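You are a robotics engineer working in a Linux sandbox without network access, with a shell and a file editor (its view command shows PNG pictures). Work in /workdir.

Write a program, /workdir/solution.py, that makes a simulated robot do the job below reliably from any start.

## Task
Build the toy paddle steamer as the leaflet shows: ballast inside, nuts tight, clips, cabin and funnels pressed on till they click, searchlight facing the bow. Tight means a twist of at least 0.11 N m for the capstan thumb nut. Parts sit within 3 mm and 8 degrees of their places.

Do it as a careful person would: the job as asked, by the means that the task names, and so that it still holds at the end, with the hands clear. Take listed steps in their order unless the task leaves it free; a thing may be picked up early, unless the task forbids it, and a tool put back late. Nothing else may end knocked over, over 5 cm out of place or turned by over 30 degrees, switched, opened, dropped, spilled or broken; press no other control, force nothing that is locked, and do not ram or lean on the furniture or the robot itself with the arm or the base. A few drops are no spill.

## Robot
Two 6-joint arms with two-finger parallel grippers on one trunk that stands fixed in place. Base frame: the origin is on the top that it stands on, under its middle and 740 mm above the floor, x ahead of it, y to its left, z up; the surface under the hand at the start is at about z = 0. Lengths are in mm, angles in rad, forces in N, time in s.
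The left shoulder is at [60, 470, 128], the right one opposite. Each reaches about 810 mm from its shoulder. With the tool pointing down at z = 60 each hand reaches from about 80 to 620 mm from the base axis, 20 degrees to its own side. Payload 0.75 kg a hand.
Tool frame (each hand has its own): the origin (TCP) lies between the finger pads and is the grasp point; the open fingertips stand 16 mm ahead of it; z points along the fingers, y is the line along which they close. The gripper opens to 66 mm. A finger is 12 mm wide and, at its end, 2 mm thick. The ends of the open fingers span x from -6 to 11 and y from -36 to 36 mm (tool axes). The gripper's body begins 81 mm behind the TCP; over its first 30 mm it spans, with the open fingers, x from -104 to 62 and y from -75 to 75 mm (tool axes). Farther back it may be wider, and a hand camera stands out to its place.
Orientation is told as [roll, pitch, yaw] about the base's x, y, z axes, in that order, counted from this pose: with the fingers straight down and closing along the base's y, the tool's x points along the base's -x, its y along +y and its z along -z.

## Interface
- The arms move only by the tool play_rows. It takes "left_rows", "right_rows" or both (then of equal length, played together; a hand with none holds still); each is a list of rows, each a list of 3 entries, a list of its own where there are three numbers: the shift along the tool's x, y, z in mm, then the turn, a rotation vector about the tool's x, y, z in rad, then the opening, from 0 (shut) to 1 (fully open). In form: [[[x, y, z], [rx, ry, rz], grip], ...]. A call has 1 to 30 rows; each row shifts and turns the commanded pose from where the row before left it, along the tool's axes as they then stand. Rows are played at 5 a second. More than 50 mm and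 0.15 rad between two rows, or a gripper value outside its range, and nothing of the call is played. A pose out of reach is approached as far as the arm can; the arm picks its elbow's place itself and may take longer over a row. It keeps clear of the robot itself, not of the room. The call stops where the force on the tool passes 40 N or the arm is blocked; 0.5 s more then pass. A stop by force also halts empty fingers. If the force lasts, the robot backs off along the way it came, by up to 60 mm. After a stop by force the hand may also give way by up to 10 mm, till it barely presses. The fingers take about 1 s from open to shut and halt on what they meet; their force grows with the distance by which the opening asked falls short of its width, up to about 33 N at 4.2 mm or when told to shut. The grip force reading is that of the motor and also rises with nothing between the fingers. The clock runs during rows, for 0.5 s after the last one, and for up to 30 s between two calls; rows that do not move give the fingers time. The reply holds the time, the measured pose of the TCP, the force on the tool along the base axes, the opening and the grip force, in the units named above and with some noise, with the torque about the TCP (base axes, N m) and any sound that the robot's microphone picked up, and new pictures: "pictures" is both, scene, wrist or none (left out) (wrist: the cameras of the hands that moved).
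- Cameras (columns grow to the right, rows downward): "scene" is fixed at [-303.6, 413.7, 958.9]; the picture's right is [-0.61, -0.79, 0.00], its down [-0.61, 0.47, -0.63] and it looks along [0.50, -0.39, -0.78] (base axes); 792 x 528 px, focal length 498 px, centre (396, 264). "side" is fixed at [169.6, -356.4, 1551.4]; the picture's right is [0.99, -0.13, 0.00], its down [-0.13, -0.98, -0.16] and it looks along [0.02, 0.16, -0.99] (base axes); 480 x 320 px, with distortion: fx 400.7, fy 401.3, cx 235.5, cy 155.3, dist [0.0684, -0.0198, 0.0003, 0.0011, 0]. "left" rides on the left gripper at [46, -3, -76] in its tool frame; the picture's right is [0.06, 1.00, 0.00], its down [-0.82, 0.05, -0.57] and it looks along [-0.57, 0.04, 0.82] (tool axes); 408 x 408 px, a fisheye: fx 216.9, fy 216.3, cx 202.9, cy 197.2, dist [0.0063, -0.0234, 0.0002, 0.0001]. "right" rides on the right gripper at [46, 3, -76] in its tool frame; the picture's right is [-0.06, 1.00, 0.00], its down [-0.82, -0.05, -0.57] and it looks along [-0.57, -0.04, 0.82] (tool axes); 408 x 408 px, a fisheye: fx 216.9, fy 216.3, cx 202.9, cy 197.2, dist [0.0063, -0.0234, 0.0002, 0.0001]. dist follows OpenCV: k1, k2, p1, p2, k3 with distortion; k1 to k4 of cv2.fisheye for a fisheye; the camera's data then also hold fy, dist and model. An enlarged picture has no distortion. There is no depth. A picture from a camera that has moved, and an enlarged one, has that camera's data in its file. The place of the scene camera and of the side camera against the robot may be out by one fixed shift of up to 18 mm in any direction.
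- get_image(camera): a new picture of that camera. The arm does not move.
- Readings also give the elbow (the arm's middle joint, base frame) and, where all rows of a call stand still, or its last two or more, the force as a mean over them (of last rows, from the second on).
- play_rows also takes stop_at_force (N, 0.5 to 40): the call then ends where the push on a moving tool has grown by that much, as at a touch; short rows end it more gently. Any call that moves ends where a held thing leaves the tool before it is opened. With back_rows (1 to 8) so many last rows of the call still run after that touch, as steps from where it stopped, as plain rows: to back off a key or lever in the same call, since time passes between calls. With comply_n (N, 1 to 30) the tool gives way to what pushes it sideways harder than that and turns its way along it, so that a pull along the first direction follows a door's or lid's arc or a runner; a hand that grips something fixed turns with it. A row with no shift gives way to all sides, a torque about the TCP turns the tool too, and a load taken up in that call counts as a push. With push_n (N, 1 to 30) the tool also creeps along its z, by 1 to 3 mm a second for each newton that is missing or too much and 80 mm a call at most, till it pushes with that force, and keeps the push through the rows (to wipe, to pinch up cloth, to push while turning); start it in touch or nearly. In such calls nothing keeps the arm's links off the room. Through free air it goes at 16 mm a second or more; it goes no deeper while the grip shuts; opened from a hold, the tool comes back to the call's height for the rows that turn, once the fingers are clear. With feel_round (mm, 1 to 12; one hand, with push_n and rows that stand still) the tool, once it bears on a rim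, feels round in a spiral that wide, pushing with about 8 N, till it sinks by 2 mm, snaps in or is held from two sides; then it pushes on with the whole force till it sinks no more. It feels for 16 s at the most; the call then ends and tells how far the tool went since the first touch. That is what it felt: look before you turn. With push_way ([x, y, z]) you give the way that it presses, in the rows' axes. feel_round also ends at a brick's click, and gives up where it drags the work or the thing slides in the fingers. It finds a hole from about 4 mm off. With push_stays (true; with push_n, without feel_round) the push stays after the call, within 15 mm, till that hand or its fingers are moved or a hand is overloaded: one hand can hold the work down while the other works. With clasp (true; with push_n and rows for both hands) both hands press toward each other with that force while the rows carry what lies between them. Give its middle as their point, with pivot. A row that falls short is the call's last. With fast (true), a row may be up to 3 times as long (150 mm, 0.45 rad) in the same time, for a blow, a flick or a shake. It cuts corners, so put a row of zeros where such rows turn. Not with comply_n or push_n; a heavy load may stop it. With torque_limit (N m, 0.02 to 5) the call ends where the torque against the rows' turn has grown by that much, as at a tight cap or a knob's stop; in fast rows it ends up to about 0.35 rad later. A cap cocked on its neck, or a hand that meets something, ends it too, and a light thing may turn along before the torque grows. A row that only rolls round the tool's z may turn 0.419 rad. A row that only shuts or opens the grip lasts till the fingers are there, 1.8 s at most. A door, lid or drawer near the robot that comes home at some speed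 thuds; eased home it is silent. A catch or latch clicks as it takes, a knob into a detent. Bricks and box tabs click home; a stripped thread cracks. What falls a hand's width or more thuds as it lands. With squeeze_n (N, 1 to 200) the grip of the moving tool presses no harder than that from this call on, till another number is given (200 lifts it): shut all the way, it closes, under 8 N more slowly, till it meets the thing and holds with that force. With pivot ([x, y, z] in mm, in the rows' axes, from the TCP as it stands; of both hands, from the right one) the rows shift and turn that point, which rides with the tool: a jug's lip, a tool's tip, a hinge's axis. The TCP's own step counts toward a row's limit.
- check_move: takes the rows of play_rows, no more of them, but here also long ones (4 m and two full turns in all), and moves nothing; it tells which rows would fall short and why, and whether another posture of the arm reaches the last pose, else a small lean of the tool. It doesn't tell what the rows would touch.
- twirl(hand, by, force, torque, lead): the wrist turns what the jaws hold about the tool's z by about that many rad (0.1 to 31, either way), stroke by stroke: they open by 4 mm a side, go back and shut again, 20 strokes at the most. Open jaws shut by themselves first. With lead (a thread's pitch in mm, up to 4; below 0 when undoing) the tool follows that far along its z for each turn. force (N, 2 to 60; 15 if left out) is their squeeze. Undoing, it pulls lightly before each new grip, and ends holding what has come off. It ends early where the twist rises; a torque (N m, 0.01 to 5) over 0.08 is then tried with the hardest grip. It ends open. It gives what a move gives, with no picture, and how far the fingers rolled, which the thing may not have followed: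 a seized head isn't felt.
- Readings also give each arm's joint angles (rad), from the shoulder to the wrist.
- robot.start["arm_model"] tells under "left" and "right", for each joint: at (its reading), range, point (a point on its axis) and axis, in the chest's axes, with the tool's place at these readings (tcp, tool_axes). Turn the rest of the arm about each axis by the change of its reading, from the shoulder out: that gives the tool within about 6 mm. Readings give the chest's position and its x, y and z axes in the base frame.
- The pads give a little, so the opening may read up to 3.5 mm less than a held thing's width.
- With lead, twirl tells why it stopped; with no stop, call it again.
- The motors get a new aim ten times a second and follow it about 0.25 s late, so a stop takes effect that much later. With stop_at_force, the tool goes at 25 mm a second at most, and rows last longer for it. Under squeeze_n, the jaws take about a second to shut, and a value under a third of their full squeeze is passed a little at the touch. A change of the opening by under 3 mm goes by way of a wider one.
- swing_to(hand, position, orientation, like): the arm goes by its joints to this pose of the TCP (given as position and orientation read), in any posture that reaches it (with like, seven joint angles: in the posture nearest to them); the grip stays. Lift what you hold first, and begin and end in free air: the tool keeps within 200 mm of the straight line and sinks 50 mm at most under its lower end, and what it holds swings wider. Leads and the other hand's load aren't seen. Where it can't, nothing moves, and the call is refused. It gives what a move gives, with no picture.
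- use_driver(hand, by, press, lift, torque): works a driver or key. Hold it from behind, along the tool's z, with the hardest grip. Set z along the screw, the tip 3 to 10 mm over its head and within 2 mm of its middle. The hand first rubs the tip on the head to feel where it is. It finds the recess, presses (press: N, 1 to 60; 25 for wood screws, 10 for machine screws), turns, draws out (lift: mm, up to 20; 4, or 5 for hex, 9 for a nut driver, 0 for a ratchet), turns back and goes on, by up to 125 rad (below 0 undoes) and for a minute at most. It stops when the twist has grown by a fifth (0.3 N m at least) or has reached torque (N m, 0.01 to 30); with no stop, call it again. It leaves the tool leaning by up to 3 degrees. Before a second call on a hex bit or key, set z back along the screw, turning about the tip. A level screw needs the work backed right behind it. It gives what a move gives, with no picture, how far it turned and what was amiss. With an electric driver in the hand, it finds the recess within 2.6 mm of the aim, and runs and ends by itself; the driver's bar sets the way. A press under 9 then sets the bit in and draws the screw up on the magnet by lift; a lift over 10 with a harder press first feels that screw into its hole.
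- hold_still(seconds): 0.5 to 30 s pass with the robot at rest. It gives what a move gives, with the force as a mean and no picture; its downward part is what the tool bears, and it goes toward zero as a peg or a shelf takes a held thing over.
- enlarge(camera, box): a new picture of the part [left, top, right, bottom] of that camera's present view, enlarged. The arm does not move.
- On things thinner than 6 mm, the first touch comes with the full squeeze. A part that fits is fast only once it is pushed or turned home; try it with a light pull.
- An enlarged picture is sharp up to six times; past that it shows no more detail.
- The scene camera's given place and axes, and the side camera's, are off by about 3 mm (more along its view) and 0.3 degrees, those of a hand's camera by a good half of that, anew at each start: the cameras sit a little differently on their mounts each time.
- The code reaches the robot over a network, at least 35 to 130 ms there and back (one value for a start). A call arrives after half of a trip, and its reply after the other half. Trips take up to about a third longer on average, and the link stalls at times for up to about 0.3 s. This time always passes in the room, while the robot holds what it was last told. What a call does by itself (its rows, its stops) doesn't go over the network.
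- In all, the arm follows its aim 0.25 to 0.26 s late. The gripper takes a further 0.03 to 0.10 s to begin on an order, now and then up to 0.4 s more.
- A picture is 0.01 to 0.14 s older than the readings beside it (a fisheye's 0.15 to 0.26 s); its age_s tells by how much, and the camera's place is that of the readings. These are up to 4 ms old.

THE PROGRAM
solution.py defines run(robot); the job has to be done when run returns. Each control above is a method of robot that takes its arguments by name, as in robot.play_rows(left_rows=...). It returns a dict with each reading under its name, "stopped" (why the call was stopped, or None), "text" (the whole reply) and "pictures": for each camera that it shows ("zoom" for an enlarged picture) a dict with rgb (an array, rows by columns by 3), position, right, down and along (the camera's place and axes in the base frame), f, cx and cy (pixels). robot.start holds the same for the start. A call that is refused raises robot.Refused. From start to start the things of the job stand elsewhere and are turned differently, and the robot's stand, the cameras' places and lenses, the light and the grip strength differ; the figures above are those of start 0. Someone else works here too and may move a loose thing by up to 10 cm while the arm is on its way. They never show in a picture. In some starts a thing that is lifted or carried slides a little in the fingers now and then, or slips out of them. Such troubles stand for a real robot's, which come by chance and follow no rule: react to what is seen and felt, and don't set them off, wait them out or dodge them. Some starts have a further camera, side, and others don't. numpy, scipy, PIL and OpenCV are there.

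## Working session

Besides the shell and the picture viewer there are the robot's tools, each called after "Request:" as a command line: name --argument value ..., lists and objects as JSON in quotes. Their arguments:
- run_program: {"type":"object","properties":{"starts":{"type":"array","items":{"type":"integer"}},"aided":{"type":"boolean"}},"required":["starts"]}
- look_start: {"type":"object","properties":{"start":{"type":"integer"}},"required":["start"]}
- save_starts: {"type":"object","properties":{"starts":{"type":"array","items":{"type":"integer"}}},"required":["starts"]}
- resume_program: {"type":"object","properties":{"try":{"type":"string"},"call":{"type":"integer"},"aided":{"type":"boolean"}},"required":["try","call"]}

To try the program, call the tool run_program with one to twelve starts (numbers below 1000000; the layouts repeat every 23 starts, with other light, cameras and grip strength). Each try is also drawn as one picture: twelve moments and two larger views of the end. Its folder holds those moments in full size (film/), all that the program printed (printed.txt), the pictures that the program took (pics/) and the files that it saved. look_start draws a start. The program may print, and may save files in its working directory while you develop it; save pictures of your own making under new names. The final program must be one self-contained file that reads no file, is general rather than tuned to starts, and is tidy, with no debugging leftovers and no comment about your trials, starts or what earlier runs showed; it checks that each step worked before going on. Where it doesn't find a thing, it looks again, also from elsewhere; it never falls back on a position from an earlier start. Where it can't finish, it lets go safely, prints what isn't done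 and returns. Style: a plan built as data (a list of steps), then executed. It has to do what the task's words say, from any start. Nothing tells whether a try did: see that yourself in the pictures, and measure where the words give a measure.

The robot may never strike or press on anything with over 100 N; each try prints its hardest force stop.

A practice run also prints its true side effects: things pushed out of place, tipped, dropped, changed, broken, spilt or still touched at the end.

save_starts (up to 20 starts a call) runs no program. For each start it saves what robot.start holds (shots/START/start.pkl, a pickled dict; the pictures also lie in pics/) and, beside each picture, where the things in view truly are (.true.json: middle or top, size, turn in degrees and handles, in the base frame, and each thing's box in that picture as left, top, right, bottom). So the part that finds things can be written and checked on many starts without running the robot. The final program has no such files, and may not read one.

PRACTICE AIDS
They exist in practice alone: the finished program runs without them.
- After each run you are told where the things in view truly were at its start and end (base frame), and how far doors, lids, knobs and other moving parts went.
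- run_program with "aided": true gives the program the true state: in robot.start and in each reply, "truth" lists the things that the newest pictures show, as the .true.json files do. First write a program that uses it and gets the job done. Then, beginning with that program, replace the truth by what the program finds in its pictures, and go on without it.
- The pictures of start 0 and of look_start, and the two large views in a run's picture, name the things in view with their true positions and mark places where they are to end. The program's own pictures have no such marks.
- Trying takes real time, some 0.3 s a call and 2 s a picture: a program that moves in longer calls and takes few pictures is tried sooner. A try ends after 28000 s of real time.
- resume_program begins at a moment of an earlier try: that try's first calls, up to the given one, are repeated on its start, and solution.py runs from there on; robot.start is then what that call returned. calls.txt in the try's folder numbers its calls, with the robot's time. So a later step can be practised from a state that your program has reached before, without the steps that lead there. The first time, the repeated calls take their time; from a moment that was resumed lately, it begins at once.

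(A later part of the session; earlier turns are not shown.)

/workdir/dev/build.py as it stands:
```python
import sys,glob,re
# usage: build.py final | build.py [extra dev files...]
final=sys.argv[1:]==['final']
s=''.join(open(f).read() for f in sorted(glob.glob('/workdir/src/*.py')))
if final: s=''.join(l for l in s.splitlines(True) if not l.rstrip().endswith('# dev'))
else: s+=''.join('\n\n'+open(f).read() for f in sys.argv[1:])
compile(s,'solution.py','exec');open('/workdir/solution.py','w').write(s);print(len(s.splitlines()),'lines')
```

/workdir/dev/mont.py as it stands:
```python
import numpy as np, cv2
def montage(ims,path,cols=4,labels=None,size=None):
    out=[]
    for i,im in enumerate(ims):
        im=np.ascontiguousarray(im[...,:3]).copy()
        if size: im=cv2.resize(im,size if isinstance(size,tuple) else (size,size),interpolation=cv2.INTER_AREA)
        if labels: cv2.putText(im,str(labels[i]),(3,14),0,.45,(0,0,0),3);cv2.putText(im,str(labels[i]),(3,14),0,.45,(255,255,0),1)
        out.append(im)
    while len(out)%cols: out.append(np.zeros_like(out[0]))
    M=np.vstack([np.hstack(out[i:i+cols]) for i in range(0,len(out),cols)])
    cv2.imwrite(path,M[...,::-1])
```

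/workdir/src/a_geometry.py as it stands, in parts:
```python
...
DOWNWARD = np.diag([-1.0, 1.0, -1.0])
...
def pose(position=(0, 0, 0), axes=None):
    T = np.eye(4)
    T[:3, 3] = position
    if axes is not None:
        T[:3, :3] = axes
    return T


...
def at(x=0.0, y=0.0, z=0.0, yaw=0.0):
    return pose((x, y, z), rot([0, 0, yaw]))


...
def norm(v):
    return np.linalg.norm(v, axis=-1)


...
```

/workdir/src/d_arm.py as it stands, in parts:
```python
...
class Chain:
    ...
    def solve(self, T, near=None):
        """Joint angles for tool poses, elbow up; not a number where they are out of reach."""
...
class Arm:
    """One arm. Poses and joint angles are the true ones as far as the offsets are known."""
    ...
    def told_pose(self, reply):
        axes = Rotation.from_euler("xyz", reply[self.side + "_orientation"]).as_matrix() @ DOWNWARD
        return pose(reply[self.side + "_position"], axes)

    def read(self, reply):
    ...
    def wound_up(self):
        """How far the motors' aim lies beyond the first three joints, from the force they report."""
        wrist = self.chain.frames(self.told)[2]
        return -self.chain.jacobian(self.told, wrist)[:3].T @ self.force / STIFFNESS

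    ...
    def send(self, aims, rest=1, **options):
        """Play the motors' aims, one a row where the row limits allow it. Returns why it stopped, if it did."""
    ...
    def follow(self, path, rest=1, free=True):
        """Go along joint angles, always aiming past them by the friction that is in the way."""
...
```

Request:
run_program --starts '[0,1,2,3,4,5,6,7,8,9]' --aided true

```text
start 0: the program ran to its end; ended at 244 s after 159 calls; force stops 0; side effects: none; picture: runs/007_start0/film.png
truly, at the start (base frame, mm): toy boat hull middle [275.0, -75.0, 29.0], turned -90.0 degrees; ballast weight middle [410.0, 42.0, 8.0], turned 124.0 degrees; paddle wheel middle [270.0, 329.0, 33.0], turned 33.0 degrees; boat deck middle [390.0, 263.0, 15.0], turned -90.0 degrees; life ring middle [200.0, -317.0, 15.0], turned -90.0 degrees; life ring middle [200.0, -381.0, 15.0], turned -90.0 degrees; wheelhouse middle [400.0, -594.0, 14.0], turned -145.0 degrees; wheelhouse roof middle [249.0, -512.0, 15.0], turned 83.0 degrees; searchlight middle [131.0, -44.0, 16.0], turned 170.0 degrees; funnel crown middle [522.0, -451.0, 7.0], turned -162.0 degrees; funnel crown middle [383.0, -176.0, 7.0], turned -23.0 degrees; mast middle [340.0, -509.0, 56.0], turned -90.0 degrees; lookout basket middle [540.0, -507.0, 7.0], turned 8.0 degrees; pennant middle [279.0, -422.0, 13.0], turned 176.0 degrees; bearing clip middle [297.0, 175.0, 12.0], turned 65.0 degrees; bearing clip middle [72.0, 133.0, 8.0], turned -103.0 degrees
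truly, at the end (base frame, mm): toy boat hull middle [275.0, -75.0, 29.0], turned -90.0 degrees; ballast weight middle [410.0, 42.0, 8.0], turned 124.0 degrees; paddle wheel middle [270.0, 329.0, 33.0], turned 33.0 degrees; boat deck middle [390.0, 263.0, 15.0], turned -90.0 degrees; life ring middle [200.0, -317.0, 15.0], turned -90.0 degrees; life ring middle [200.0, -381.0, 15.0], turned -90.0 degrees; wheelhouse middle [400.0, -594.0, 14.0], turned -145.0 degrees; wheelhouse roof middle [249.0, -512.0, 15.0], turned 83.0 degrees; searchlight middle [131.0, -44.0, 16.0], turned 170.0 degrees; funnel crown middle [522.0, -451.0, 7.0], turned -162.0 degrees; funnel crown middle [383.0, -176.0, 7.0], turned -23.0 degrees; mast middle [340.0, -509.0, 56.0], turned -90.0 degrees; lookout basket middle [540.0, -507.0, 7.0], turned 8.0 degrees; pennant middle [279.0, -422.0, 13.0], turned 176.0 degrees; bearing clip middle [297.0, 175.0, 12.0], turned 65.0 degrees; bearing clip middle [72.0, 133.0, 8.0], turned -103.0 degrees
12 tiles 18.07244610786438
calls [6, 4, 6, 4, 6, 6, 6, 6, 6, 6, 6, 6, 6, 6, 6, 6, 6, 5, 6, 6]

start 1: the program ran to its end; ended at 239 s after 159 calls; force stops 0; side effects: none; picture: runs/007_start1/film.png
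truly, at the start (base frame, mm): toy boat hull middle [318.0, 21.0, 29.0], turned -89.0 degrees; ballast weight middle [264.0, 302.0, 12.0], turned 160.0 degrees; paddle wheel middle [116.0, 178.0, 29.0], turned -149.0 degrees; boat deck middle [440.0, 363.0, 15.0], turned -90.0 degrees; life ring middle [250.0, -217.0, 15.0], turned -90.0 degrees; life ring middle [250.0, -281.0, 15.0], turned -90.0 degrees; wheelhouse middle [427.0, -112.0, 14.0], turned -125.0 degrees; wheelhouse roof middle [456.0, -389.0, 15.0], turned -54.0 degrees; searchlight middle [560.0, -273.0, 16.0], turned 15.0 degrees; funnel crown middle [428.0, 19.0, 7.0], turned 174.0 degrees; funnel crown middle [147.0, -117.0, 7.0], turned -54.0 degrees; mast middle [390.0, -409.0, 56.0], turned -90.0 degrees; lookout basket middle [559.0, -428.0, 7.0], turned -95.0 degrees; pennant middle [86.0, -217.0, 9.0], turned -82.0 degrees; bearing clip middle [112.0, -18.0, 8.0], turned -36.0 degrees; bearing clip middle [577.0, 306.0, 8.0], turned -71.0 degrees
truly, at the end (base frame, mm): toy boat hull middle [318.0, 21.0, 29.0], turned -89.0 degrees; ballast weight middle [264.0, 302.0, 12.0], turned 160.0 degrees; paddle wheel middle [116.0, 178.0, 29.0], turned -149.0 degrees; boat deck middle [440.0, 363.0, 15.0], turned -90.0 degrees; life ring middle [250.0, -217.0, 15.0], turned -90.0 degrees; life ring middle [250.0, -281.0, 15.0], turned -90.0 degrees; wheelhouse middle [427.0, -112.0, 14.0], turned -125.0 degrees; wheelhouse roof middle [456.0, -389.0, 15.0], turned -54.0 degrees; searchlight middle [560.0, -273.0, 16.0], turned 15.0 degrees; funnel crown middle [428.0, 19.0, 7.0], turned 174.0 degrees; funnel crown middle [147.0, -117.0, 7.0], turned -54.0 degrees; mast middle [390.0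, -409.0, 56.0], turned -90.0 degrees; lookout basket middle [559.0, -428.0, 7.0], turned -95.0 degrees; pennant middle [86.0, -217.0, 9.0], turned -82.0 degrees; bearing clip middle [112.0, -18.0, 8.0], turned -36.0 degrees; bearing clip middle [577.0, 306.0, 8.0], turned -71.0 degrees
11 tiles 15.060985565185547
calls [6, 6, 6, 6, 6, 6, 6, 6, 6, 6, 4, 5, 6, 6, 6, 6, 6, 6, 6, 5]

start 2: the program ran to its end; ended at 235 s after 156 calls; force stops 0; side effects: none; picture: runs/007_start2/film.png
truly, at the start (base frame, mm): toy boat hull middle [342.0, 37.0, 29.0], turned -85.0 degrees; ballast weight middle [119.0, 199.0, 8.0], turned -45.0 degrees; paddle wheel middle [324.0, 327.0, 33.0], turned -155.0 degrees; boat deck middle [440.0, 363.0, 15.0], turned -90.0 degrees; life ring middle [250.0, -217.0, 15.0], turned -90.0 degrees; life ring middle [250.0, -281.0, 15.0], turned -90.0 degrees; wheelhouse middle [484.0, -113.0, 14.0], turned 69.0 degrees; wheelhouse roof middle [596.0, -255.0, 11.0], turned -35.0 degrees; searchlight middle [394.0, -324.0, 20.0], turned 40.0 degrees; funnel crown middle [471.0, -382.0, 11.0], turned 25.0 degrees; funnel crown middle [191.0, -60.0, 7.0], turned 31.0 degrees; mast middle [390.0, -409.0, 56.0], turned -90.0 degrees; lookout basket middle [614.0, -328.0, 7.0], turned 137.0 degrees; pennant middle [359.0, -497.0, 9.0], turned -169.0 degrees; bearing clip middle [71.0, 302.0, 8.0], turned 153.0 degrees; bearing clip middle [288.0, 501.0, 10.0], turned -97.0 degrees
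truly, at the end (base frame, mm): toy boat hull middle [342.0, 37.0, 29.0], turned -85.0 degrees; ballast weight middle [119.0, 199.0, 8.0], turned -45.0 degrees; paddle wheel middle [324.0, 327.0, 33.0], turned -155.0 degrees; boat deck middle [440.0, 363.0, 15.0], turned -90.0 degrees; life ring middle [250.0, -217.0, 15.0], turned -90.0 degrees; life ring middle [250.0, -281.0, 15.0], turned -90.0 degrees; wheelhouse middle [484.0, -113.0, 14.0], turned 69.0 degrees; wheelhouse roof middle [596.0, -255.0, 11.0], turned -35.0 degrees; searchlight middle [394.0, -324.0, 20.0], turned 40.0 degrees; funnel crown middle [471.0, -382.0, 11.0], turned 25.0 degrees; funnel crown middle [191.0, -60.0, 7.0], turned 31.0 degrees; mast middle [390.0, -409.0, 56.0], turned -90.0 degrees; lookout basket middle [614.0, -328.0, 7.0], turned 137.0 degrees; pennant middle [359.0, -497.0, 9.0], turned -169.0 degrees; bearing clip middle [71.0, 302.0, 8.0], turned 153.0 degrees; bearing clip middle [288.0, 501.0, 10.0], turned -97.0 degrees
14 tiles 20.39247465133667
calls [6, 6, 6, 6, 6, 6, 6, 6, 6, 1, 6, 6, 6, 1, 6, 6, 6, 6, 6, 6]

start 3: the program ran to its end; ended at 242 s after 166 calls; force stops 0; side effects: none; picture: runs/007_start3/film.png
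truly, at the start (base frame, mm): toy boat hull middle [340.0, 12.0, 29.0], turned -90.0 degrees; ballast weight middle [461.0, 160.0, 8.0], turned 114.0 degrees; paddle wheel middle [303.0, 464.0, 33.0], turned -28.0 degrees; boat deck middle [424.0, 384.0, 15.0], turned -87.0 degrees; life ring middle [250.0, -217.0, 15.0], turned -90.0 degrees; life ring middle [250.0, -281.0, 15.0], turned -90.0 degrees; wheelhouse middle [434.0, -392.0, 18.0], turned 75.0 degrees; wheelhouse roof middle [659.0, -301.0, 11.0], turned -70.0 degrees; searchlight middle [76.0, -301.0, 16.0], turned -171.0 degrees; funnel crown middle [172.0, 28.0, 7.0], turned -159.0 degrees; funnel crown middle [186.0, -331.0, 7.0], turned 48.0 degrees; mast middle [390.0, -409.0, 56.0], turned -90.0 degrees; lookout basket middle [134.0, -247.0, 7.0], turned -45.0 degrees; pennant middle [493.0, -414.0, 13.0], turned 115.0 degrees; bearing clip middle [328.0, 219.0, 8.0], turned 179.0 degrees; bearing clip middle [217.0, 418.0, 12.0], turned -141.0 degrees
truly, at the end (base frame, mm): toy boat hull middle [340.0, 12.0, 29.0], turned -90.0 degrees; ballast weight middle [461.0, 160.0, 8.0], turned 114.0 degrees; paddle wheel middle [303.0, 464.0, 33.0], turned -28.0 degrees; boat deck middle [424.0, 384.0, 15.0], turned -87.0 degrees; life ring middle [250.0, -217.0, 15.0], turned -90.0 degrees; life ring middle [250.0, -281.0, 15.0], turned -90.0 degrees; wheelhouse middle [434.0, -392.0, 18.0], turned 75.0 degrees; wheelhouse roof middle [659.0, -301.0, 11.0], turned -70.0 degrees; searchlight middle [76.0, -301.0, 16.0], turned -171.0 degrees; funnel crown middle [172.0, 28.0, 7.0], turned -159.0 degrees; funnel crown middle [186.0, -331.0, 7.0], turned 48.0 degrees; mast middle [390.0, -409.0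, 56.0], turned -90.0 degrees; lookout basket middle [134.0, -247.0, 7.0], turned -45.0 degrees; pennant middle [493.0, -414.0, 13.0], turned 115.0 degrees; bearing clip middle [328.0, 219.0, 8.0], turned 179.0 degrees; bearing clip middle [217.0, 418.0, 12.0], turned -141.0 degrees
14 tiles 19.17345690727234
calls [6, 6, 6, 6, 6, 6, 6, 6, 6, 6, 6, 6, 6, 6, 6, 6, 6, 6, 6, 6]

start 4: the program ran to its end; ended at 252 s after 163 calls; force stops 0; side effects: none; picture: runs/007_start4/film.png
truly, at the start (base frame, mm): toy boat hull middle [269.0, -32.0, 29.0], turned -89.0 degrees; ballast weight middle [113.0, 257.0, 8.0], turned -174.0 degrees; paddle wheel middle [237.0, 388.0, 33.0], turned -90.0 degrees; boat deck middle [390.0, 313.0, 15.0], turned -90.0 degrees; life ring middle [200.0, -267.0, 15.0], turned -90.0 degrees; life ring middle [200.0, -331.0, 15.0], turned -90.0 degrees; wheelhouse middle [581.0, -370.0, 14.0], turned 54.0 degrees; wheelhouse roof middle [32.0, -313.0, 11.0], turned -4.0 degrees; searchlight middle [483.0, -415.0, 16.0], turned -70.0 degrees; funnel crown middle [430.0, -405.0, 11.0], turned -65.0 degrees; funnel crown middle [599.0, -306.0, 7.0], turned -24.0 degrees; mast middle [340.0, -459.0, 56.0], turned -90.0 degrees; lookout basket middle [140.0, -174.0, 7.0], turned 146.0 degrees; pennant middle [258.0, -538.0, 9.0], turned 118.0 degrees; bearing clip middle [270.0, 307.0, 12.0], turned -12.0 degrees; bearing clip middle [398.0, -106.0, 8.0], turned -40.0 degrees
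truly, at the end (base frame, mm): toy boat hull middle [269.0, -32.0, 29.0], turned -89.0 degrees; ballast weight middle [113.0, 257.0, 8.0], turned -174.0 degrees; paddle wheel middle [237.0, 388.0, 33.0], turned -90.0 degrees; boat deck middle [390.0, 313.0, 15.0], turned -90.0 degrees; life ring middle [200.0, -267.0, 15.0], turned -90.0 degrees; life ring middle [200.0, -331.0, 15.0], turned -90.0 degrees; wheelhouse middle [581.0, -370.0, 14.0], turned 54.0 degrees; wheelhouse roof middle [32.0, -313.0, 11.0], turned -4.0 degrees; searchlight middle [483.0, -415.0, 16.0], turned -70.0 degrees; funnel crown middle [430.0, -405.0, 11.0], turned -65.0 degrees; funnel crown middle [599.0, -306.0, 7.0], turned -24.0 degrees; mast middle [340.0, -459.0, 56.0], turned -90.0 degrees; lookout basket middle [140.0, -174.0, 7.0], turned 146.0 degrees; pennant middle [258.0, -538.0, 9.0], turned 118.0 degrees; bearing clip middle [270.0, 307.0, 12.0], turned -12.0 degrees; bearing clip middle [398.0, -106.0, 8.0], turned -40.0 degrees
13 tiles 18.55378484725952
calls [6, 6, 6, 6, 6, 6, 6, 6, 6, 6, 6, 4, 6, 6, 6, 6, 6, 6, 6, 6]

start 5: the program ran to its end; ended at 244 s after 163 calls; force stops 0; side effects: none; picture: runs/007_start5/film.png
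truly, at the start (base frame, mm): toy boat hull middle [325.0, -25.0, 29.0], turned -90.0 degrees; ballast weight middle [337.0, 271.0, 12.0], turned -88.0 degrees; paddle wheel middle [48.0, 215.0, 29.0], turned -88.0 degrees; boat deck middle [425.0, 330.0, 15.0], turned -88.0 degrees; life ring middle [250.0, -267.0, 15.0], turned -90.0 degrees; life ring middle [250.0, -331.0, 15.0], turned -90.0 degrees; wheelhouse middle [466.0, -120.0, 14.0], turned -164.0 degrees; wheelhouse roof middle [626.0, -360.0, 11.0], turned 108.0 degrees; searchlight middle [288.0, -435.0, 20.0], turned 83.0 degrees; funnel crown middle [361.0, -528.0, 7.0], turned -90.0 degrees; funnel crown middle [462.0, -63.0, 7.0], turned -66.0 degrees; mast middle [390.0, -459.0, 56.0], turned -90.0 degrees; lookout basket middle [638.0, -267.0, 7.0], turned -85.0 degrees; pennant middle [268.0, -544.0, 9.0], turned -163.0 degrees; bearing clip middle [430.0, 81.0, 8.0], turned -21.0 degrees; bearing clip middle [189.0, 50.0, 8.0], turned 112.0 degrees
truly, at the end (base frame, mm): toy boat hull middle [325.0, -25.0, 29.0], turned -90.0 degrees; ballast weight middle [337.0, 271.0, 12.0], turned -88.0 degrees; paddle wheel middle [48.0, 215.0, 29.0], turned -88.0 degrees; boat deck middle [425.0, 330.0, 15.0], turned -88.0 degrees; life ring middle [250.0, -267.0, 15.0], turned -90.0 degrees; life ring middle [250.0, -331.0, 15.0], turned -90.0 degrees; wheelhouse middle [466.0, -120.0, 14.0], turned -164.0 degrees; wheelhouse roof middle [626.0, -360.0, 11.0], turned 108.0 degrees; searchlight middle [288.0, -435.0, 20.0], turned 83.0 degrees; funnel crown middle [361.0, -528.0, 7.0], turned -90.0 degrees; funnel crown middle [462.0, -63.0, 7.0], turned -66.0 degrees; mast middle [390.0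, -459.0, 56.0], turned -90.0 degrees; lookout basket middle [638.0, -267.0, 7.0], turned -85.0 degrees; pennant middle [268.0, -544.0, 9.0], turned -163.0 degrees; bearing clip middle [430.0, 81.0, 8.0], turned -21.0 degrees; bearing clip middle [189.0, 50.0, 8.0], turned 112.0 degrees
13 tiles 20.852283000946045
calls [6, 6, 6, 5, 6, 6, 6, 6, 6, 6, 6, 6, 6, 5, 6, 6, 6, 6, 6, 6]

start 6: the program ran to its end; ended at 227 s after 158 calls; force stops 0; side effects: none; picture: runs/007_start6/film.png
truly, at the start (base frame, mm): toy boat hull middle [325.0, 25.0, 29.0], turned -90.0 degrees; ballast weight middle [176.0, 140.0, 8.0], turned -60.0 degrees; paddle wheel middle [264.0, 437.0, 33.0], turned 88.0 degrees; boat deck middle [440.0, 363.0, 15.0], turned -90.0 degrees; life ring middle [250.0, -217.0, 15.0], turned -90.0 degrees; life ring middle [250.0, -281.0, 15.0], turned -90.0 degrees; wheelhouse middle [453.0, -505.0, 14.0], turned -32.0 degrees; wheelhouse roof middle [391.0, -334.0, 15.0], turned 5.0 degrees; searchlight middle [267.0, -387.0, 20.0], turned 132.0 degrees; funnel crown middle [71.0, -201.0, 7.0], turned -84.0 degrees; funnel crown middle [227.0, 8.0, 7.0], turned -119.0 degrees; mast middle [390.0, -409.0, 56.0], turned -90.0 degrees; lookout basket middle [118.0, -322.0, 7.0], turned -89.0 degrees; pennant middle [578.0, -249.0, 9.0], turned -13.0 degrees; bearing clip middle [355.0, 320.0, 12.0], turned -178.0 degrees; bearing clip middle [411.0, 188.0, 8.0], turned 53.0 degrees
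truly, at the end (base frame, mm): toy boat hull middle [325.0, 25.0, 29.0], turned -90.0 degrees; ballast weight middle [176.0, 140.0, 8.0], turned -60.0 degrees; paddle wheel middle [264.0, 437.0, 33.0], turned 88.0 degrees; boat deck middle [440.0, 363.0, 15.0], turned -90.0 degrees; life ring middle [250.0, -217.0, 15.0], turned -90.0 degrees; life ring middle [250.0, -281.0, 15.0], turned -90.0 degrees; wheelhouse middle [453.0, -505.0, 14.0], turned -32.0 degrees; wheelhouse roof middle [391.0, -334.0, 15.0], turned 5.0 degrees; searchlight middle [267.0, -387.0, 20.0], turned 132.0 degrees; funnel crown middle [71.0, -201.0, 7.0], turned -84.0 degrees; funnel crown middle [227.0, 8.0, 7.0], turned -119.0 degrees; mast middle [390.0, -409.0, 56.0], turned -90.0 degrees; lookout basket middle [118.0, -322.0, 7.0], turned -89.0 degrees; pennant middle [578.0, -249.0, 9.0], turned -13.0 degrees; bearing clip middle [355.0, 320.0, 12.0], turned -178.0 degrees; bearing clip middle [411.0, 188.0, 8.0], turned 53.0 degrees
12 tiles 15.196004867553711
calls [6, 5, 6, 6, 6, 6, 6, 6, 6, 6, 6, 6, 6, 1, 6, 6, 6, 6, 6, 6]

start 7: the program ran to its end; ended at 251 s after 165 calls; force stops 0; side effects: none; picture: runs/007_start7/film.png
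truly, at the start (base frame, mm): toy boat hull middle [255.0, -77.0, 29.0], turned 80.0 degrees; ballast weight middle [381.0, 59.0, 8.0], turned 78.0 degrees; paddle wheel middle [287.0, 338.0, 33.0], turned -90.0 degrees; boat deck middle [440.0, 263.0, 15.0], turned -90.0 degrees; life ring middle [250.0, -317.0, 15.0], turned -90.0 degrees; life ring middle [250.0, -381.0, 15.0], turned -90.0 degrees; wheelhouse middle [588.0, -336.0, 14.0], turned -43.0 degrees; wheelhouse roof middle [568.0, -483.0, 11.0], turned -146.0 degrees; searchlight middle [482.0, -491.0, 20.0], turned -84.0 degrees; funnel crown middle [377.0, -63.0, 7.0], turned -110.0 degrees; funnel crown middle [305.0, -425.0, 11.0], turned 5.0 degrees; mast middle [390.0, -509.0, 56.0], turned -90.0 degrees; lookout basket middle [335.0, -331.0, 11.0], turned 158.0 degrees; pennant middle [220.0, -443.0, 14.0], turned 16.0 degrees; bearing clip middle [130.0, 203.0, 8.0], turned -45.0 degrees; bearing clip middle [458.0, 47.0, 8.0], turned -46.0 degrees
truly, at the end (base frame, mm): toy boat hull middle [255.0, -77.0, 29.0], turned 80.0 degrees; ballast weight middle [381.0, 59.0, 8.0], turned 78.0 degrees; paddle wheel middle [287.0, 338.0, 33.0], turned -90.0 degrees; boat deck middle [440.0, 263.0, 15.0], turned -90.0 degrees; life ring middle [250.0, -317.0, 15.0], turned -90.0 degrees; life ring middle [250.0, -381.0, 15.0], turned -90.0 degrees; wheelhouse middle [588.0, -336.0, 14.0], turned -43.0 degrees; wheelhouse roof middle [568.0, -483.0, 11.0], turned -146.0 degrees; searchlight middle [482.0, -491.0, 20.0], turned -84.0 degrees; funnel crown middle [377.0, -63.0, 7.0], turned -110.0 degrees; funnel crown middle [305.0, -425.0, 11.0], turned 5.0 degrees; mast middle [390.0, -509.0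, 56.0], turned -90.0 degrees; lookout basket middle [335.0, -331.0, 11.0], turned 158.0 degrees; pennant middle [220.0, -443.0, 14.0], turned 16.0 degrees; bearing clip middle [130.0, 203.0, 8.0], turned -45.0 degrees; bearing clip middle [458.0, 47.0, 8.0], turned -46.0 degrees
15 tiles 21.118184089660645
calls [6, 6, 6, 6, 6, 6, 6, 6, 5, 6, 6, 6, 6, 6, 6, 6, 6, 6, 5, 6]

start 8: the program ran to its end; ended at 241 s after 164 calls; force stops 0; side effects: none; picture: runs/007_start8/film.png
truly, at the start (base frame, mm): toy boat hull middle [318.0, -130.0, 29.0], turned -156.0 degrees; ballast weight middle [382.0, 59.0, 8.0], turned -63.0 degrees; paddle wheel middle [223.0, 62.0, 29.0], turned -132.0 degrees; boat deck middle [440.0, 263.0, 15.0], turned -90.0 degrees; life ring middle [250.0, -317.0, 15.0], turned -90.0 degrees; life ring middle [250.0, -381.0, 15.0], turned -90.0 degrees; wheelhouse middle [161.0, -616.0, 14.0], turned -166.0 degrees; wheelhouse roof middle [554.0, -372.0, 11.0], turned 97.0 degrees; searchlight middle [321.0, -656.0, 16.0], turned 142.0 degrees; funnel crown middle [249.0, -511.0, 11.0], turned 129.0 degrees; funnel crown middle [631.0, -410.0, 7.0], turned -80.0 degrees; mast middle [390.0, -509.0, 56.0], turned -90.0 degrees; lookout basket middle [221.0, -596.0, 7.0], turned 78.0 degrees; pennant middle [138.0, -357.0, 9.0], turned 12.0 degrees; bearing clip middle [67.0, 265.0, 8.0], turned 58.0 degrees; bearing clip middle [259.0, 344.0, 12.0], turned 45.0 degrees
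truly, at the end (base frame, mm): toy boat hull middle [318.0, -130.0, 29.0], turned -156.0 degrees; ballast weight middle [382.0, 59.0, 8.0], turned -63.0 degrees; paddle wheel middle [223.0, 62.0, 29.0], turned -132.0 degrees; boat deck middle [440.0, 263.0, 15.0], turned -90.0 degrees; life ring middle [250.0, -317.0, 15.0], turned -90.0 degrees; life ring middle [250.0, -381.0, 15.0], turned -90.0 degrees; wheelhouse middle [161.0, -616.0, 14.0], turned -166.0 degrees; wheelhouse roof middle [554.0, -372.0, 11.0], turned 97.0 degrees; searchlight middle [321.0, -656.0, 16.0], turned 142.0 degrees; funnel crown middle [249.0, -511.0, 11.0], turned 129.0 degrees; funnel crown middle [631.0, -410.0, 7.0], turned -80.0 degrees; mast middle [390.0, -509.0, 56.0], turned -90.0 degrees; lookout basket middle [221.0, -596.0, 7.0], turned 78.0 degrees; pennant middle [138.0, -357.0, 9.0], turned 12.0 degrees; bearing clip middle [67.0, 265.0, 8.0], turned 58.0 degrees; bearing clip middle [259.0, 344.0, 12.0], turned 45.0 degrees
14 tiles 21.86099123954773
calls [6, 6, 6, 6, 6, 6, 6, 6, 6, 4, 6, 6, 6, 6, 6, 6, 6, 6, 6, 6]

start 9: the program ran to its end; ended at 255 s after 166 calls; force stops 0; side effects: none; picture: runs/007_start9/film.png
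truly, at the start (base frame, mm): toy boat hull middle [325.0, 75.0, 29.0], turned -90.0 degrees; ballast weight middle [540.0, 363.0, 8.0], turned -121.0 degrees; paddle wheel middle [324.0, 502.0, 33.0], turned -7.0 degrees; boat deck middle [440.0, 413.0, 15.0], turned -90.0 degrees; life ring middle [250.0, -167.0, 15.0], turned -90.0 degrees; life ring middle [250.0, -231.0, 15.0], turned -90.0 degrees; wheelhouse middle [594.0, -342.0, 14.0], turned -76.0 degrees; wheelhouse roof middle [241.0, -302.0, 15.0], turned -17.0 degrees; searchlight middle [225.0, -89.0, 16.0], turned -133.0 degrees; funnel crown middle [228.0, 64.0, 7.0], turned 138.0 degrees; funnel crown middle [485.0, -239.0, 11.0], turned 128.0 degrees; mast middle [390.0, -359.0, 56.0], turned -90.0 degrees; lookout basket middle [145.0, -59.0, 7.0], turned -75.0 degrees; pennant middle [151.0, -210.0, 9.0], turned -178.0 degrees; bearing clip middle [185.0, 165.0, 8.0], turned 171.0 degrees; bearing clip middle [341.0, 397.0, 12.0], turned -80.0 degrees
truly, at the end (base frame, mm): toy boat hull middle [325.0, 75.0, 29.0], turned -90.0 degrees; ballast weight middle [540.0, 363.0, 8.0], turned -121.0 degrees; paddle wheel middle [324.0, 502.0, 33.0], turned -7.0 degrees; boat deck middle [440.0, 413.0, 15.0], turned -90.0 degrees; life ring middle [250.0, -167.0, 15.0], turned -90.0 degrees; life ring middle [250.0, -231.0, 15.0], turned -90.0 degrees; wheelhouse middle [594.0, -342.0, 14.0], turned -76.0 degrees; wheelhouse roof middle [241.0, -302.0, 15.0], turned -17.0 degrees; searchlight middle [225.0, -89.0, 16.0], turned -133.0 degrees; funnel crown middle [228.0, 64.0, 7.0], turned 138.0 degrees; funnel crown middle [485.0, -239.0, 11.0], turned 128.0 degrees; mast middle [390.0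, -359.0, 56.0], turned -90.0 degrees; lookout basket middle [145.0, -59.0, 7.0], turned -75.0 degrees; pennant middle [151.0, -210.0, 9.0], turned -178.0 degrees; bearing clip middle [185.0, 165.0, 8.0], turned 171.0 degrees; bearing clip middle [341.0, 397.0, 12.0], turned -80.0 degrees
14 tiles 19.87078595161438
calls [6, 6, 6, 6, 6, 6, 6, 6, 6, 6, 6, 6, 6, 6, 6, 6, 6, 6, 6, 6]
```

```bash
cd /workdir && cat > /tmp/t.py <<'E'
exec(open('dev/lib.py').read())
M=[]
for k in range(10):
    L=pickle.load(open(f'runs/007_start{k}/log.pkl','rb'))
    for s,step,m,e in L['settle']:
        if len(m)==6: M.append(m)
    if k==1:
        for s,step,m,e in L['settle'][:6]:
            print(s,step,'edges',(e*1000).round(0).tolist());print(np.c_[m[:,:3],m[:,3:]*1000].round(1).T)
M=np.array(M)
print('median xy',np.median(norm(M[...,:2]),0),'z',np.median(abs(M[...,2]),0),'rot mrad',np.median(norm(M[...,3:]),0)*1000)
print('90 xy',np.percentile(norm(M[...,:2]),90,0),'z',np.percentile(abs(M[...,2]),90,0))
E
python3 /tmp/t.py
```

```text
left 0 edges [[-2.0, -6.0, -12.0, -1.0, 2.0, -2.0], [1.0, 20.0, 3.0, 3.0, 6.0, 2.0]]
[[ 1.6  2.5  1.7 -0.6  0.2  0.6]
 [-1.7 -1.1  1.2  0.6 -0.1 -0.3]
 [ 4.3 -3.5 -0.8 -1.1  0.3  1.6]
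 [-7.3  6.7 -1.5  4.7 -6.  -1. ]
 [-3.1 -6.3 -2.5  1.2 -0.4 -1.6]
 [ 9.1 -6.9  5.1  3.1  3.1  0.1]]
left 1 edges [[-4.0, -5.0, -11.0, 0.0, 1.0, -1.0], [-3.0, 22.0, -1.0, 3.0, 5.0, 5.0]]
[[-1.   0.2  0.3  0.6 -0.6 -0.3]
 [-0.2  0.6 -0.8 -0.9  0.  -0.5]
 [-0.4 -0.2  0.9  0.  -0.8 -0.5]
 [ 2.3  3.8 -2.5 -6.   5.1 -1.3]
 [ 3.6 -2.6  0.3 -2.4  0.1  3. ]
 [-3.1  3.8 -5.2  1.8 -1.1 -1.1]]
left 2 edges [[-5.0, -6.0, -12.0, 0.0, 1.0, -4.0], [-0.0, 23.0, 0.0, 3.0, 10.0, 4.0]]
[[-0.3  0.2 -0.3 -0.6 -0.3  1.3]
 [ 0.2  0.3 -0.1  0.2 -0.8  0.5]
 [-0.   0.1 -0.1 -0.2  0.4 -0.2]
 [-0.4 -0.6 -1.1  6.8 -7.   1.3]
 [ 4.9 -2.8 -3.7  3.7  2.5 -8.1]
 [ 5.9 -1.2 -3.2  3.9  6.8 -3.2]]
left 3 edges [[-6.0, -8.0, -9.0, -0.0, -0.0, -8.0], [-2.0, 20.0, 5.0, 3.0, 6.0, -0.0]]
[[-1.1 -0.2  1.8 -0.7  0.2 -0.6]
 [ 0.1  0.9 -1.6  0.7 -0.1 -1.1]
 [-0.9  0.3  0.8 -0.1 -0.8  0.3]
 [ 0.6  2.9 -6.8  5.4  0.3 -4.3]
 [ 2.2  0.  -8.7  5.5 -5.4  1.2]
 [ 0.9  1.9  1.7 -7.   3.8  3.8]]
left 4 edges [[-5.0, -6.0, -11.0, 0.0, 3.0, -5.0], [-1.0, 22.0, 1.0, 6.0, 7.0, 1.0]]
[[ 1.   0.6 -0.5 -0.7  0.4 -0. ]
 [-0.2  0.1 -0.4  0.1  0.2 -0.1]
 [ 1.   0.3  0.  -1.3  0.5  0. ]
 [ 0.2  2.   2.4 -3.9  3.3  0.2]
 [-0.9 -1.8 -0.9  2.1  0.9 -0.9]
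 [-1.2 -1.2 -1.1 -1.1  0.9  0.8]]
left 0 edges [[-3.0, -12.0, -10.0, -1.0, -3.0, -4.0], [1.0, 18.0, 5.0, 3.0, 6.0, 2.0]]
[[-1.   0.8 -1.1  0.3  0.5  0.3]
 [-0.5  0.6  0.4 -1.1 -0.   0.4]
 [-0.6 -0.6  0.6  1.2 -1.1 -0.7]
 [-3.2  1.4  0.8 -5.8 -1.1  0.9]
 [ 2.5 -6.2  2.8 -3.6  0.7  0.8]
 [-4.1  7.9 -0.1 -1.1 -1.1 -1.1]]
median xy [1.   0.86 0.96 0.91 0.83 0.89] z [1.  0.8 1.  0.7 0.7 0.6] rot mrad [6.36 5.98 5.65 5.7  5.24 4.85]
90 xy [2.2  1.68 2.38 1.74 2.02 2.02] z [3.77 3.18 2.3  2.4  2.17 2.54]
```

```bash
cd /workdir && cat > dev/run8.py <<'E'
import pickle,time
def run(robot):
    a=Arm(robot,'right');a.misses=[];log=[]
    def rec(tag): log.append((tag,a.reply['time_s'],a.aim.copy(),a.told.copy(),a.chain.joints(a.reply['right_joint angles']),a.wound_up()))
    T=at(300,-80,150,.8)@pose(axes=DOWNWARD)
    a.follow(np.linspace(a.q,a.chain.solve(T),14)[1:]);rec('go')
    for k in range(8): a.read(robot.hold_still(seconds=.5 if k<6 else 3));rec('hold')
    step=np.array([1,3,2,1,1,1])/1000
    for d in [1]*22+[-1]*22+[1]*22:
        a.send([a.aim+d*step],rest=2);rec('stair')
    for d in [-1,1,-1,1,-1,1]:
        a.send([a.aim+d*step*20],rest=1);rec('jump')
        for k in range(3): a.read(robot.hold_still(seconds=.5));rec('hold')
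    pickle.dump(log,open('log.pkl','wb'))
E
python3 dev/build.py dev/run8.py
```

```text
638 lines
```

Request:
run_program --starts '[1]'

```text
start 1: the program ran to its end; ended at 121 s after 99 calls; force stops 0; side effects: none; picture: runs/008_start1/film.png
truly, at the start (base frame, mm): toy boat hull middle [318.0, 21.0, 29.0], turned -89.0 degrees; ballast weight middle [264.0, 302.0, 12.0], turned 160.0 degrees; paddle wheel middle [116.0, 178.0, 29.0], turned -149.0 degrees; boat deck middle [440.0, 363.0, 15.0], turned -90.0 degrees; life ring middle [250.0, -217.0, 15.0], turned -90.0 degrees; life ring middle [250.0, -281.0, 15.0], turned -90.0 degrees; wheelhouse middle [427.0, -112.0, 14.0], turned -125.0 degrees; wheelhouse roof middle [456.0, -389.0, 15.0], turned -54.0 degrees; searchlight middle [560.0, -273.0, 16.0], turned 15.0 degrees; funnel crown middle [428.0, 19.0, 7.0], turned 174.0 degrees; funnel crown middle [147.0, -117.0, 7.0], turned -54.0 degrees; mast middle [390.0, -409.0, 56.0], turned -90.0 degrees; lookout basket middle [559.0, -428.0, 7.0], turned -95.0 degrees; pennant middle [86.0, -217.0, 9.0], turned -82.0 degrees; bearing clip middle [112.0, -18.0, 8.0], turned -36.0 degrees; bearing clip middle [577.0, 306.0, 8.0], turned -71.0 degrees
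truly, at the end (base frame, mm): toy boat hull middle [318.0, 21.0, 29.0], turned -89.0 degrees; ballast weight middle [264.0, 302.0, 12.0], turned 160.0 degrees; paddle wheel middle [116.0, 178.0, 29.0], turned -149.0 degrees; boat deck middle [440.0, 363.0, 15.0], turned -90.0 degrees; life ring middle [250.0, -217.0, 15.0], turned -90.0 degrees; life ring middle [250.0, -281.0, 15.0], turned -90.0 degrees; wheelhouse middle [427.0, -112.0, 14.0], turned -125.0 degrees; wheelhouse roof middle [456.0, -389.0, 15.0], turned -54.0 degrees; searchlight middle [560.0, -273.0, 16.0], turned 15.0 degrees; funnel crown middle [428.0, 19.0, 7.0], turned 174.0 degrees; funnel crown middle [147.0, -117.0, 7.0], turned -54.0 degrees; mast middle [390.0, -409.0, 56.0], turned -90.0 degrees; pennant middle [86.0, -217.0, 9.0], turned -82.0 degrees; bearing clip middle [112.0, -18.0, 8.0], turned -36.0 degrees; bearing clip middle [577.0, 306.0, 8.0], turned -71.0 degrees; capstan thumb nut middle [573.0, 404.0, 14.0], turned -90.0 degrees
```

```bash
cd /workdir && cat > /tmp/t.py <<'E'
import pickle,numpy as np
L=pickle.load(open('runs/008_start1/log.pkl','rb'));u0=L[8][2];q0=L[8][3]
f=lambda v,n=5:' '.join(f'{x:{n}.1f}' for x in v)
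for i,(tag,t,u,q,qj,w) in enumerate(L):
    if tag=='stair' and i>55 and i%2: continue
    print(tag[0],f((u-u0)[:3]*1000,3),'|',f((q-q0)*1000),'|',f(w[:3]*1000,3))
E
python3 /tmp/t.py
```

```text
g 0.0 0.0 0.0 |  -1.0  -3.5   3.0   1.1   4.2  -6.2 | 97.0 57.2 2.4
h 0.0 0.0 0.0 |  -0.6  -3.7   4.0   0.6   1.6  -4.7 | 102.8 51.0 -0.9
h 0.0 0.0 0.0 |  -0.6  -4.3   5.9   0.5   0.3  -1.7 | 106.3 49.7 -0.4
h 0.0 0.0 0.0 |  -0.6  -3.4   5.0   0.5   0.4  -1.7 | 105.8 47.4 -0.2
h 0.0 0.0 0.0 |  -0.5  -2.6   4.0   0.5   0.5  -0.6 | 107.2 48.0 1.4
h 0.0 0.0 0.0 |  -0.4  -2.3   3.5   0.5   0.7  -0.5 | 106.0 44.4 0.3
h 0.0 0.0 0.0 |  -0.3  -0.8   0.5   0.5   2.2  -0.4 | 105.2 42.4 0.4
h 0.0 0.0 0.0 |   0.1  -1.0   1.3  -0.0  -0.2   0.1 | 103.4 43.8 2.3
h 0.0 0.0 0.0 |   0.0   0.0   0.0   0.0   0.0   0.0 | 105.4 43.6 3.8
s 1.0 3.0 2.0 |   0.5  -0.0   0.4  -0.0  -0.3   2.5 | 102.6 48.6 9.3
s 2.0 6.0 4.0 |   0.6   0.4   0.5  -0.0  -0.8   2.6 | 108.2 54.2 19.9
s 3.0 9.0 6.0 |   0.9   1.3   3.0  -0.3  -5.2   4.0 | 104.6 54.3 27.3
s 4.0 12.0 8.0 |   0.5   1.4   5.3   1.9  -7.1   5.4 | 109.8 55.3 28.6
s 5.0 15.0 10.0 |   3.0  10.1   6.1   0.9  -1.8  12.9 | 120.3 53.5 17.5
s 6.0 18.0 12.0 |   3.1  11.3   5.9   1.5  -0.8  13.0 | 119.4 54.9 21.2
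s 7.0 21.0 14.0 |   6.7  21.1  13.8   2.5  -0.1   8.3 | 110.1 36.1 10.1
s 8.0 24.0 16.0 |   6.8  21.7  15.2   3.0  -0.3   8.3 | 113.6 38.5 8.5
s 9.0 27.0 18.0 |   9.4  31.2  13.5   3.1   7.5   5.7 | 101.8 34.6 3.1
s 10.0 30.0 20.0 |   9.5  30.0  17.9   4.6   6.0   4.6 | 109.9 35.8 19.5
s 11.0 33.0 22.0 |  11.3  30.9  19.5  10.5   5.0   8.6 | 106.5 39.3 20.3
s 12.0 36.0 24.0 |  11.4  32.0  18.5  11.1   6.8   9.6 | 106.9 48.2 26.2
s 13.0 39.0 26.0 |  11.8  31.8  19.8  11.1   5.7  10.0 | 104.9 52.0 25.8
s 14.0 42.0 28.0 |  23.4  43.9  31.5  12.9   5.1   0.0 | 78.5 21.1 10.2
s 15.0 45.0 30.0 |  29.1  53.3  32.3  15.8  10.6  -5.0 | 60.4 13.1 -8.3
s 16.0 48.0 32.0 |  30.5  52.9  34.3  15.9   9.0  -3.5 | 67.0 17.3 10.7
s 17.0 51.0 34.0 |  34.3  57.8  33.9  14.5  10.1  -1.7 | 62.8 15.5 -1.3
s 18.0 54.0 36.0 |  37.2  59.7  36.2  14.4   9.1  -0.9 | 59.3 19.2 7.0
s 19.0 57.0 38.0 |  40.9  65.6  35.8  17.5  16.1  -4.9 | 43.2 14.6 -1.9
s 20.0 60.0 40.0 |  41.8  66.5  36.1  17.8  15.9  -5.0 | 47.9 27.0 15.4
s 21.0 63.0 42.0 |  41.9  66.5  36.8  18.0  15.2  -3.0 | 51.8 32.1 21.0
s 22.0 66.0 44.0 |  41.6  65.8  38.6  20.0  13.5  -2.6 | 51.9 33.3 19.8
s 21.0 63.0 42.0 |  42.9  65.3  40.4  19.1  16.6  -3.2 | 52.2 31.2 7.9
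s 20.0 60.0 40.0 |  42.9  66.5  38.6  19.6  19.1  -3.4 | 47.6 28.1 4.0
s 19.0 57.0 38.0 |  42.7  66.7  38.3  19.6  19.2  -3.5 | 48.5 20.5 -6.9
s 18.0 54.0 36.0 |  42.1  66.9  37.9  21.4  18.9  -4.3 | 50.1 18.2 -0.2
s 17.0 51.0 34.0 |  41.9  67.0  37.4  21.4  19.3  -4.5 | 38.4 13.9 -17.5
s 16.0 48.0 32.0 |  41.3  66.7  37.5  20.7  18.6  -8.0 | 36.1 4.3 -16.3
s 15.0 45.0 30.0 |  40.9  67.6  35.8  20.9  16.2  -8.3 | 34.2 -3.3 -7.4
s 14.0 42.0 28.0 |  41.0  67.1  36.1  20.4  14.5  -8.1 | 35.6 -5.1 -23.1
s 13.0 39.0 26.0 |  40.9  66.9  36.3  19.8  12.5  -8.1 | 29.9 -11.2 -12.0
s 12.0 36.0 24.0 |  40.6  68.3  33.4  18.9  15.3 -10.4 | 26.8 -18.1 -33.0
s 11.0 33.0 22.0 |  39.6  67.9  32.6  16.0  15.0 -13.9 | 26.9 -18.5 -22.8
s 10.0 30.0 20.0 |  39.2  67.6  31.2  15.2  14.8 -16.1 | 24.3 -25.8 -39.6
s 9.0 27.0 18.0 |  37.4  67.2  31.1  15.8  12.9 -23.9 | 21.7 -30.4 -24.3
s 8.0 24.0 16.0 |  36.6  67.6  28.1  15.6  15.6 -25.7 | 19.1 -40.4 -46.8
s 7.0 21.0 14.0 |  36.3  66.8  27.8  16.2  11.2 -27.9 | 22.6 -40.3 -35.5
s 6.0 18.0 12.0 |  36.6  67.4  25.5   9.6  12.4 -29.8 | 20.8 -46.5 -41.5
s 5.0 15.0 10.0 |  36.0  67.0  25.6  10.4   8.4 -31.4 | 18.6 -47.9 -32.0
s 4.0 12.0 8.0 |  36.1  65.6  26.3   9.9   6.2 -29.2 | 23.5 -56.3 -52.3
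s 3.0 9.0 6.0 |  35.9  65.1  25.2   9.1   5.7 -32.2 | 16.1 -56.4 -50.7
s 2.0 6.0 4.0 |  36.0  65.7  22.9   6.9   7.0 -31.8 | 9.6 -63.2 -43.7
s 1.0 3.0 2.0 |  35.9  64.8  21.2   6.5   7.7 -31.9 | 9.0 -68.1 -59.5
s 0.0 0.0 0.0 |  35.1  64.2  20.2   7.2   4.9 -34.6 | 10.0 -67.6 -45.2
s 1.0 3.0 2.0 |  35.1  64.1  18.9   4.9   5.7 -36.3 | 11.3 -69.0 -40.6
s 2.0 6.0 4.0 |  35.4  63.7  17.2   4.9   7.8 -36.1 | 15.8 -68.5 -46.9
s 3.0 9.0 6.0 |  34.8  62.2  18.8   6.4   5.3 -35.8 | 18.8 -59.6 -38.7
s 4.0 12.0 8.0 |  35.1  62.3  18.4   6.5   5.7 -34.5 | 21.7 -53.6 -22.6
s 6.0 18.0 12.0 |  35.1  62.3  19.3  11.8   3.6 -31.1 | 25.6 -39.9 -10.8
s 8.0 24.0 16.0 |  36.1  61.6  20.5  12.4   5.1 -29.3 | 29.4 -27.2 -5.4
s 10.0 30.0 20.0 |  36.5  59.7  25.4  13.9  -0.4 -29.0 | 26.6 -12.7 9.4
s 12.0 36.0 24.0 |  38.6  59.3  26.5  14.8   8.1 -21.2 | 27.0 -1.3 -4.5
s 14.0 42.0 28.0 |  38.7  59.9  27.2  15.3   8.9 -21.2 | 34.9 6.0 14.0
s 16.0 48.0 32.0 |  39.8  59.8  30.2  16.4   8.9 -17.4 | 38.6 17.6 9.7
s 18.0 54.0 36.0 |  43.4  59.6  40.3  20.5   8.1 -21.5 | 30.5 12.4 1.9
s 20.0 60.0 40.0 |  44.4  60.7  41.6  24.1  11.0 -21.0 | 28.3 16.3 10.1
s 22.0 66.0 44.0 |  51.6  71.5  40.9  26.6  17.8 -19.6 | 16.9 16.3 3.3
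j 2.0 6.0 4.0 |  37.6  71.5  25.6  12.4   6.3 -38.0 | 3.4 -69.7 -50.2
h 2.0 6.0 4.0 |  37.3  69.8  26.1  11.5   3.6 -38.1 | 5.9 -64.6 -46.9
h 2.0 6.0 4.0 |  36.9  70.3  23.6  11.5   5.6 -38.6 | 9.9 -69.4 -49.0
h 2.0 6.0 4.0 |  36.8  69.6  22.8  11.0   5.1 -38.6 | 7.6 -71.8 -49.1
j 22.0 66.0 44.0 |  50.9  72.7  39.0  23.7   9.0 -22.6 | 10.3 8.2 8.1
h 22.0 66.0 44.0 |  51.3  73.4  39.5  23.6   8.7 -25.2 | 17.0 14.0 8.9
h 22.0 66.0 44.0 |  51.3  74.1  39.6  24.1   9.8 -25.4 | 13.9 12.4 7.0
h 22.0 66.0 44.0 |  52.4  73.3  42.0  22.2   8.7 -25.1 | 16.2 12.1 6.2
j 2.0 6.0 4.0 |  34.4  73.5  19.0   8.4   5.4 -44.6 | -0.0 -59.9 -45.0
h 2.0 6.0 4.0 |  33.9  74.4  15.1   8.4   7.5 -43.1 | 4.1 -59.4 -42.5
h 2.0 6.0 4.0 |  32.5  71.9  14.4   8.3   6.5 -44.4 | 5.1 -62.1 -42.5
h 2.0 6.0 4.0 |  31.9  70.8  14.8   9.0   5.1 -43.0 | 10.6 -64.1 -43.5
j 22.0 66.0 44.0 |  49.8  79.5  30.3  24.5  16.6 -27.9 | 1.3 15.4 2.9
h 22.0 66.0 44.0 |  50.7  80.7  31.8  25.4  17.8 -29.3 | 9.2 11.3 0.2
h 22.0 66.0 44.0 |  51.5  81.2  31.7  23.5  17.9 -28.2 | 9.2 11.8 0.4
h 22.0 66.0 44.0 |  51.4  82.2  30.6  24.0  20.0 -28.5 | 7.4 11.6 0.0
j 2.0 6.0 4.0 |  35.4  74.6  20.1  11.5   6.7 -43.1 | 13.9 -60.9 -44.7
h 2.0 6.0 4.0 |  34.6  74.3  17.6   9.4   5.8 -44.5 | 9.1 -65.5 -49.1
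h 2.0 6.0 4.0 |  33.7  74.6  15.4  10.5   7.5 -43.6 | 10.1 -70.2 -51.0
h 2.0 6.0 4.0 |  33.9  73.9  15.1  10.3   7.5 -43.4 | 13.8 -70.7 -50.0
j 22.0 66.0 44.0 |  49.0  72.7  36.7  29.2  16.9 -32.2 | 17.3 11.8 11.5
h 22.0 66.0 44.0 |  49.2  73.3  37.3  29.6  17.7 -33.1 | 7.4 10.2 10.4
h 22.0 66.0 44.0 |  49.1  74.2  37.5  29.6  16.6 -33.2 | 6.2 11.9 5.0
h 22.0 66.0 44.0 |  49.6  75.3  36.9  29.1  18.2 -32.7 | 5.0 10.8 3.5
```

```bash
cd /workdir && python3 - <<'E'
s=open('dev/run8.py').read()
s=s.replace("    T=at(300","    l=Arm(robot,'left');l.follow(np.linspace(l.q,l.chain.solve(pose((300,500,280),DOWNWARD)),14)[1:])\n    T=at(300")
s=s.replace("a.wound_up()))","a.wound_up(),a.told_pose(a.reply)))")
open('dev/run8.py','w').write(s)
E
python3 dev/build.py dev/run8.py
```

```text
639 lines
```

Request:
run_program --starts '[0]'

```text
start 0: the program ran to its end; ended at 129 s after 100 calls; force stops 0; side effects: none; picture: runs/009_start0/film.png
truly, at the start (base frame, mm): toy boat hull middle [275.0, -75.0, 29.0], turned -90.0 degrees; ballast weight middle [410.0, 42.0, 8.0], turned 124.0 degrees; paddle wheel middle [270.0, 329.0, 33.0], turned 33.0 degrees; boat deck middle [390.0, 263.0, 15.0], turned -90.0 degrees; life ring middle [200.0, -317.0, 15.0], turned -90.0 degrees; life ring middle [200.0, -381.0, 15.0], turned -90.0 degrees; wheelhouse middle [400.0, -594.0, 14.0], turned -145.0 degrees; wheelhouse roof middle [249.0, -512.0, 15.0], turned 83.0 degrees; searchlight middle [131.0, -44.0, 16.0], turned 170.0 degrees; funnel crown middle [522.0, -451.0, 7.0], turned -162.0 degrees; funnel crown middle [383.0, -176.0, 7.0], turned -23.0 degrees; mast middle [340.0, -509.0, 56.0], turned -90.0 degrees; lookout basket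 middle [540.0, -507.0, 7.0], turned 8.0 degrees; pennant middle [279.0, -422.0, 13.0], turned 176.0 degrees; bearing clip middle [297.0, 175.0, 12.0], turned 65.0 degrees; bearing clip middle [72.0, 133.0, 8.0], turned -103.0 degrees
truly, at the end (base frame, mm): toy boat hull middle [275.0, -75.0, 29.0], turned -90.0 degrees; ballast weight middle [410.0, 42.0, 8.0], turned 124.0 degrees; paddle wheel middle [270.0, 329.0, 33.0], turned 33.0 degrees; boat deck middle [390.0, 263.0, 15.0], turned -90.0 degrees; life ring middle [200.0, -317.0, 15.0], turned -90.0 degrees; life ring middle [200.0, -381.0, 15.0], turned -90.0 degrees; wheelhouse middle [400.0, -594.0, 14.0], turned -145.0 degrees; wheelhouse roof middle [249.0, -512.0, 15.0], turned 83.0 degrees; searchlight middle [131.0, -44.0, 16.0], turned 170.0 degrees; funnel crown middle [383.0, -176.0, 7.0], turned -23.0 degrees; mast middle [340.0, -509.0, 56.0], turned -90.0 degrees; lookout basket middle [540.0, -507.0, 7.0], turned 8.0 degrees; pennant middle [279.0, -422.0, 13.0], turned 176.0 degrees; bearing clip middle [297.0, 175.0, 12.0], turned 65.0 degrees; bearing clip middle [72.0, 133.0, 8.0], turned -103.0 degrees; capstan thumb nut middle [53.0, 228.0, 14.0], turned 33.0 degrees
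```

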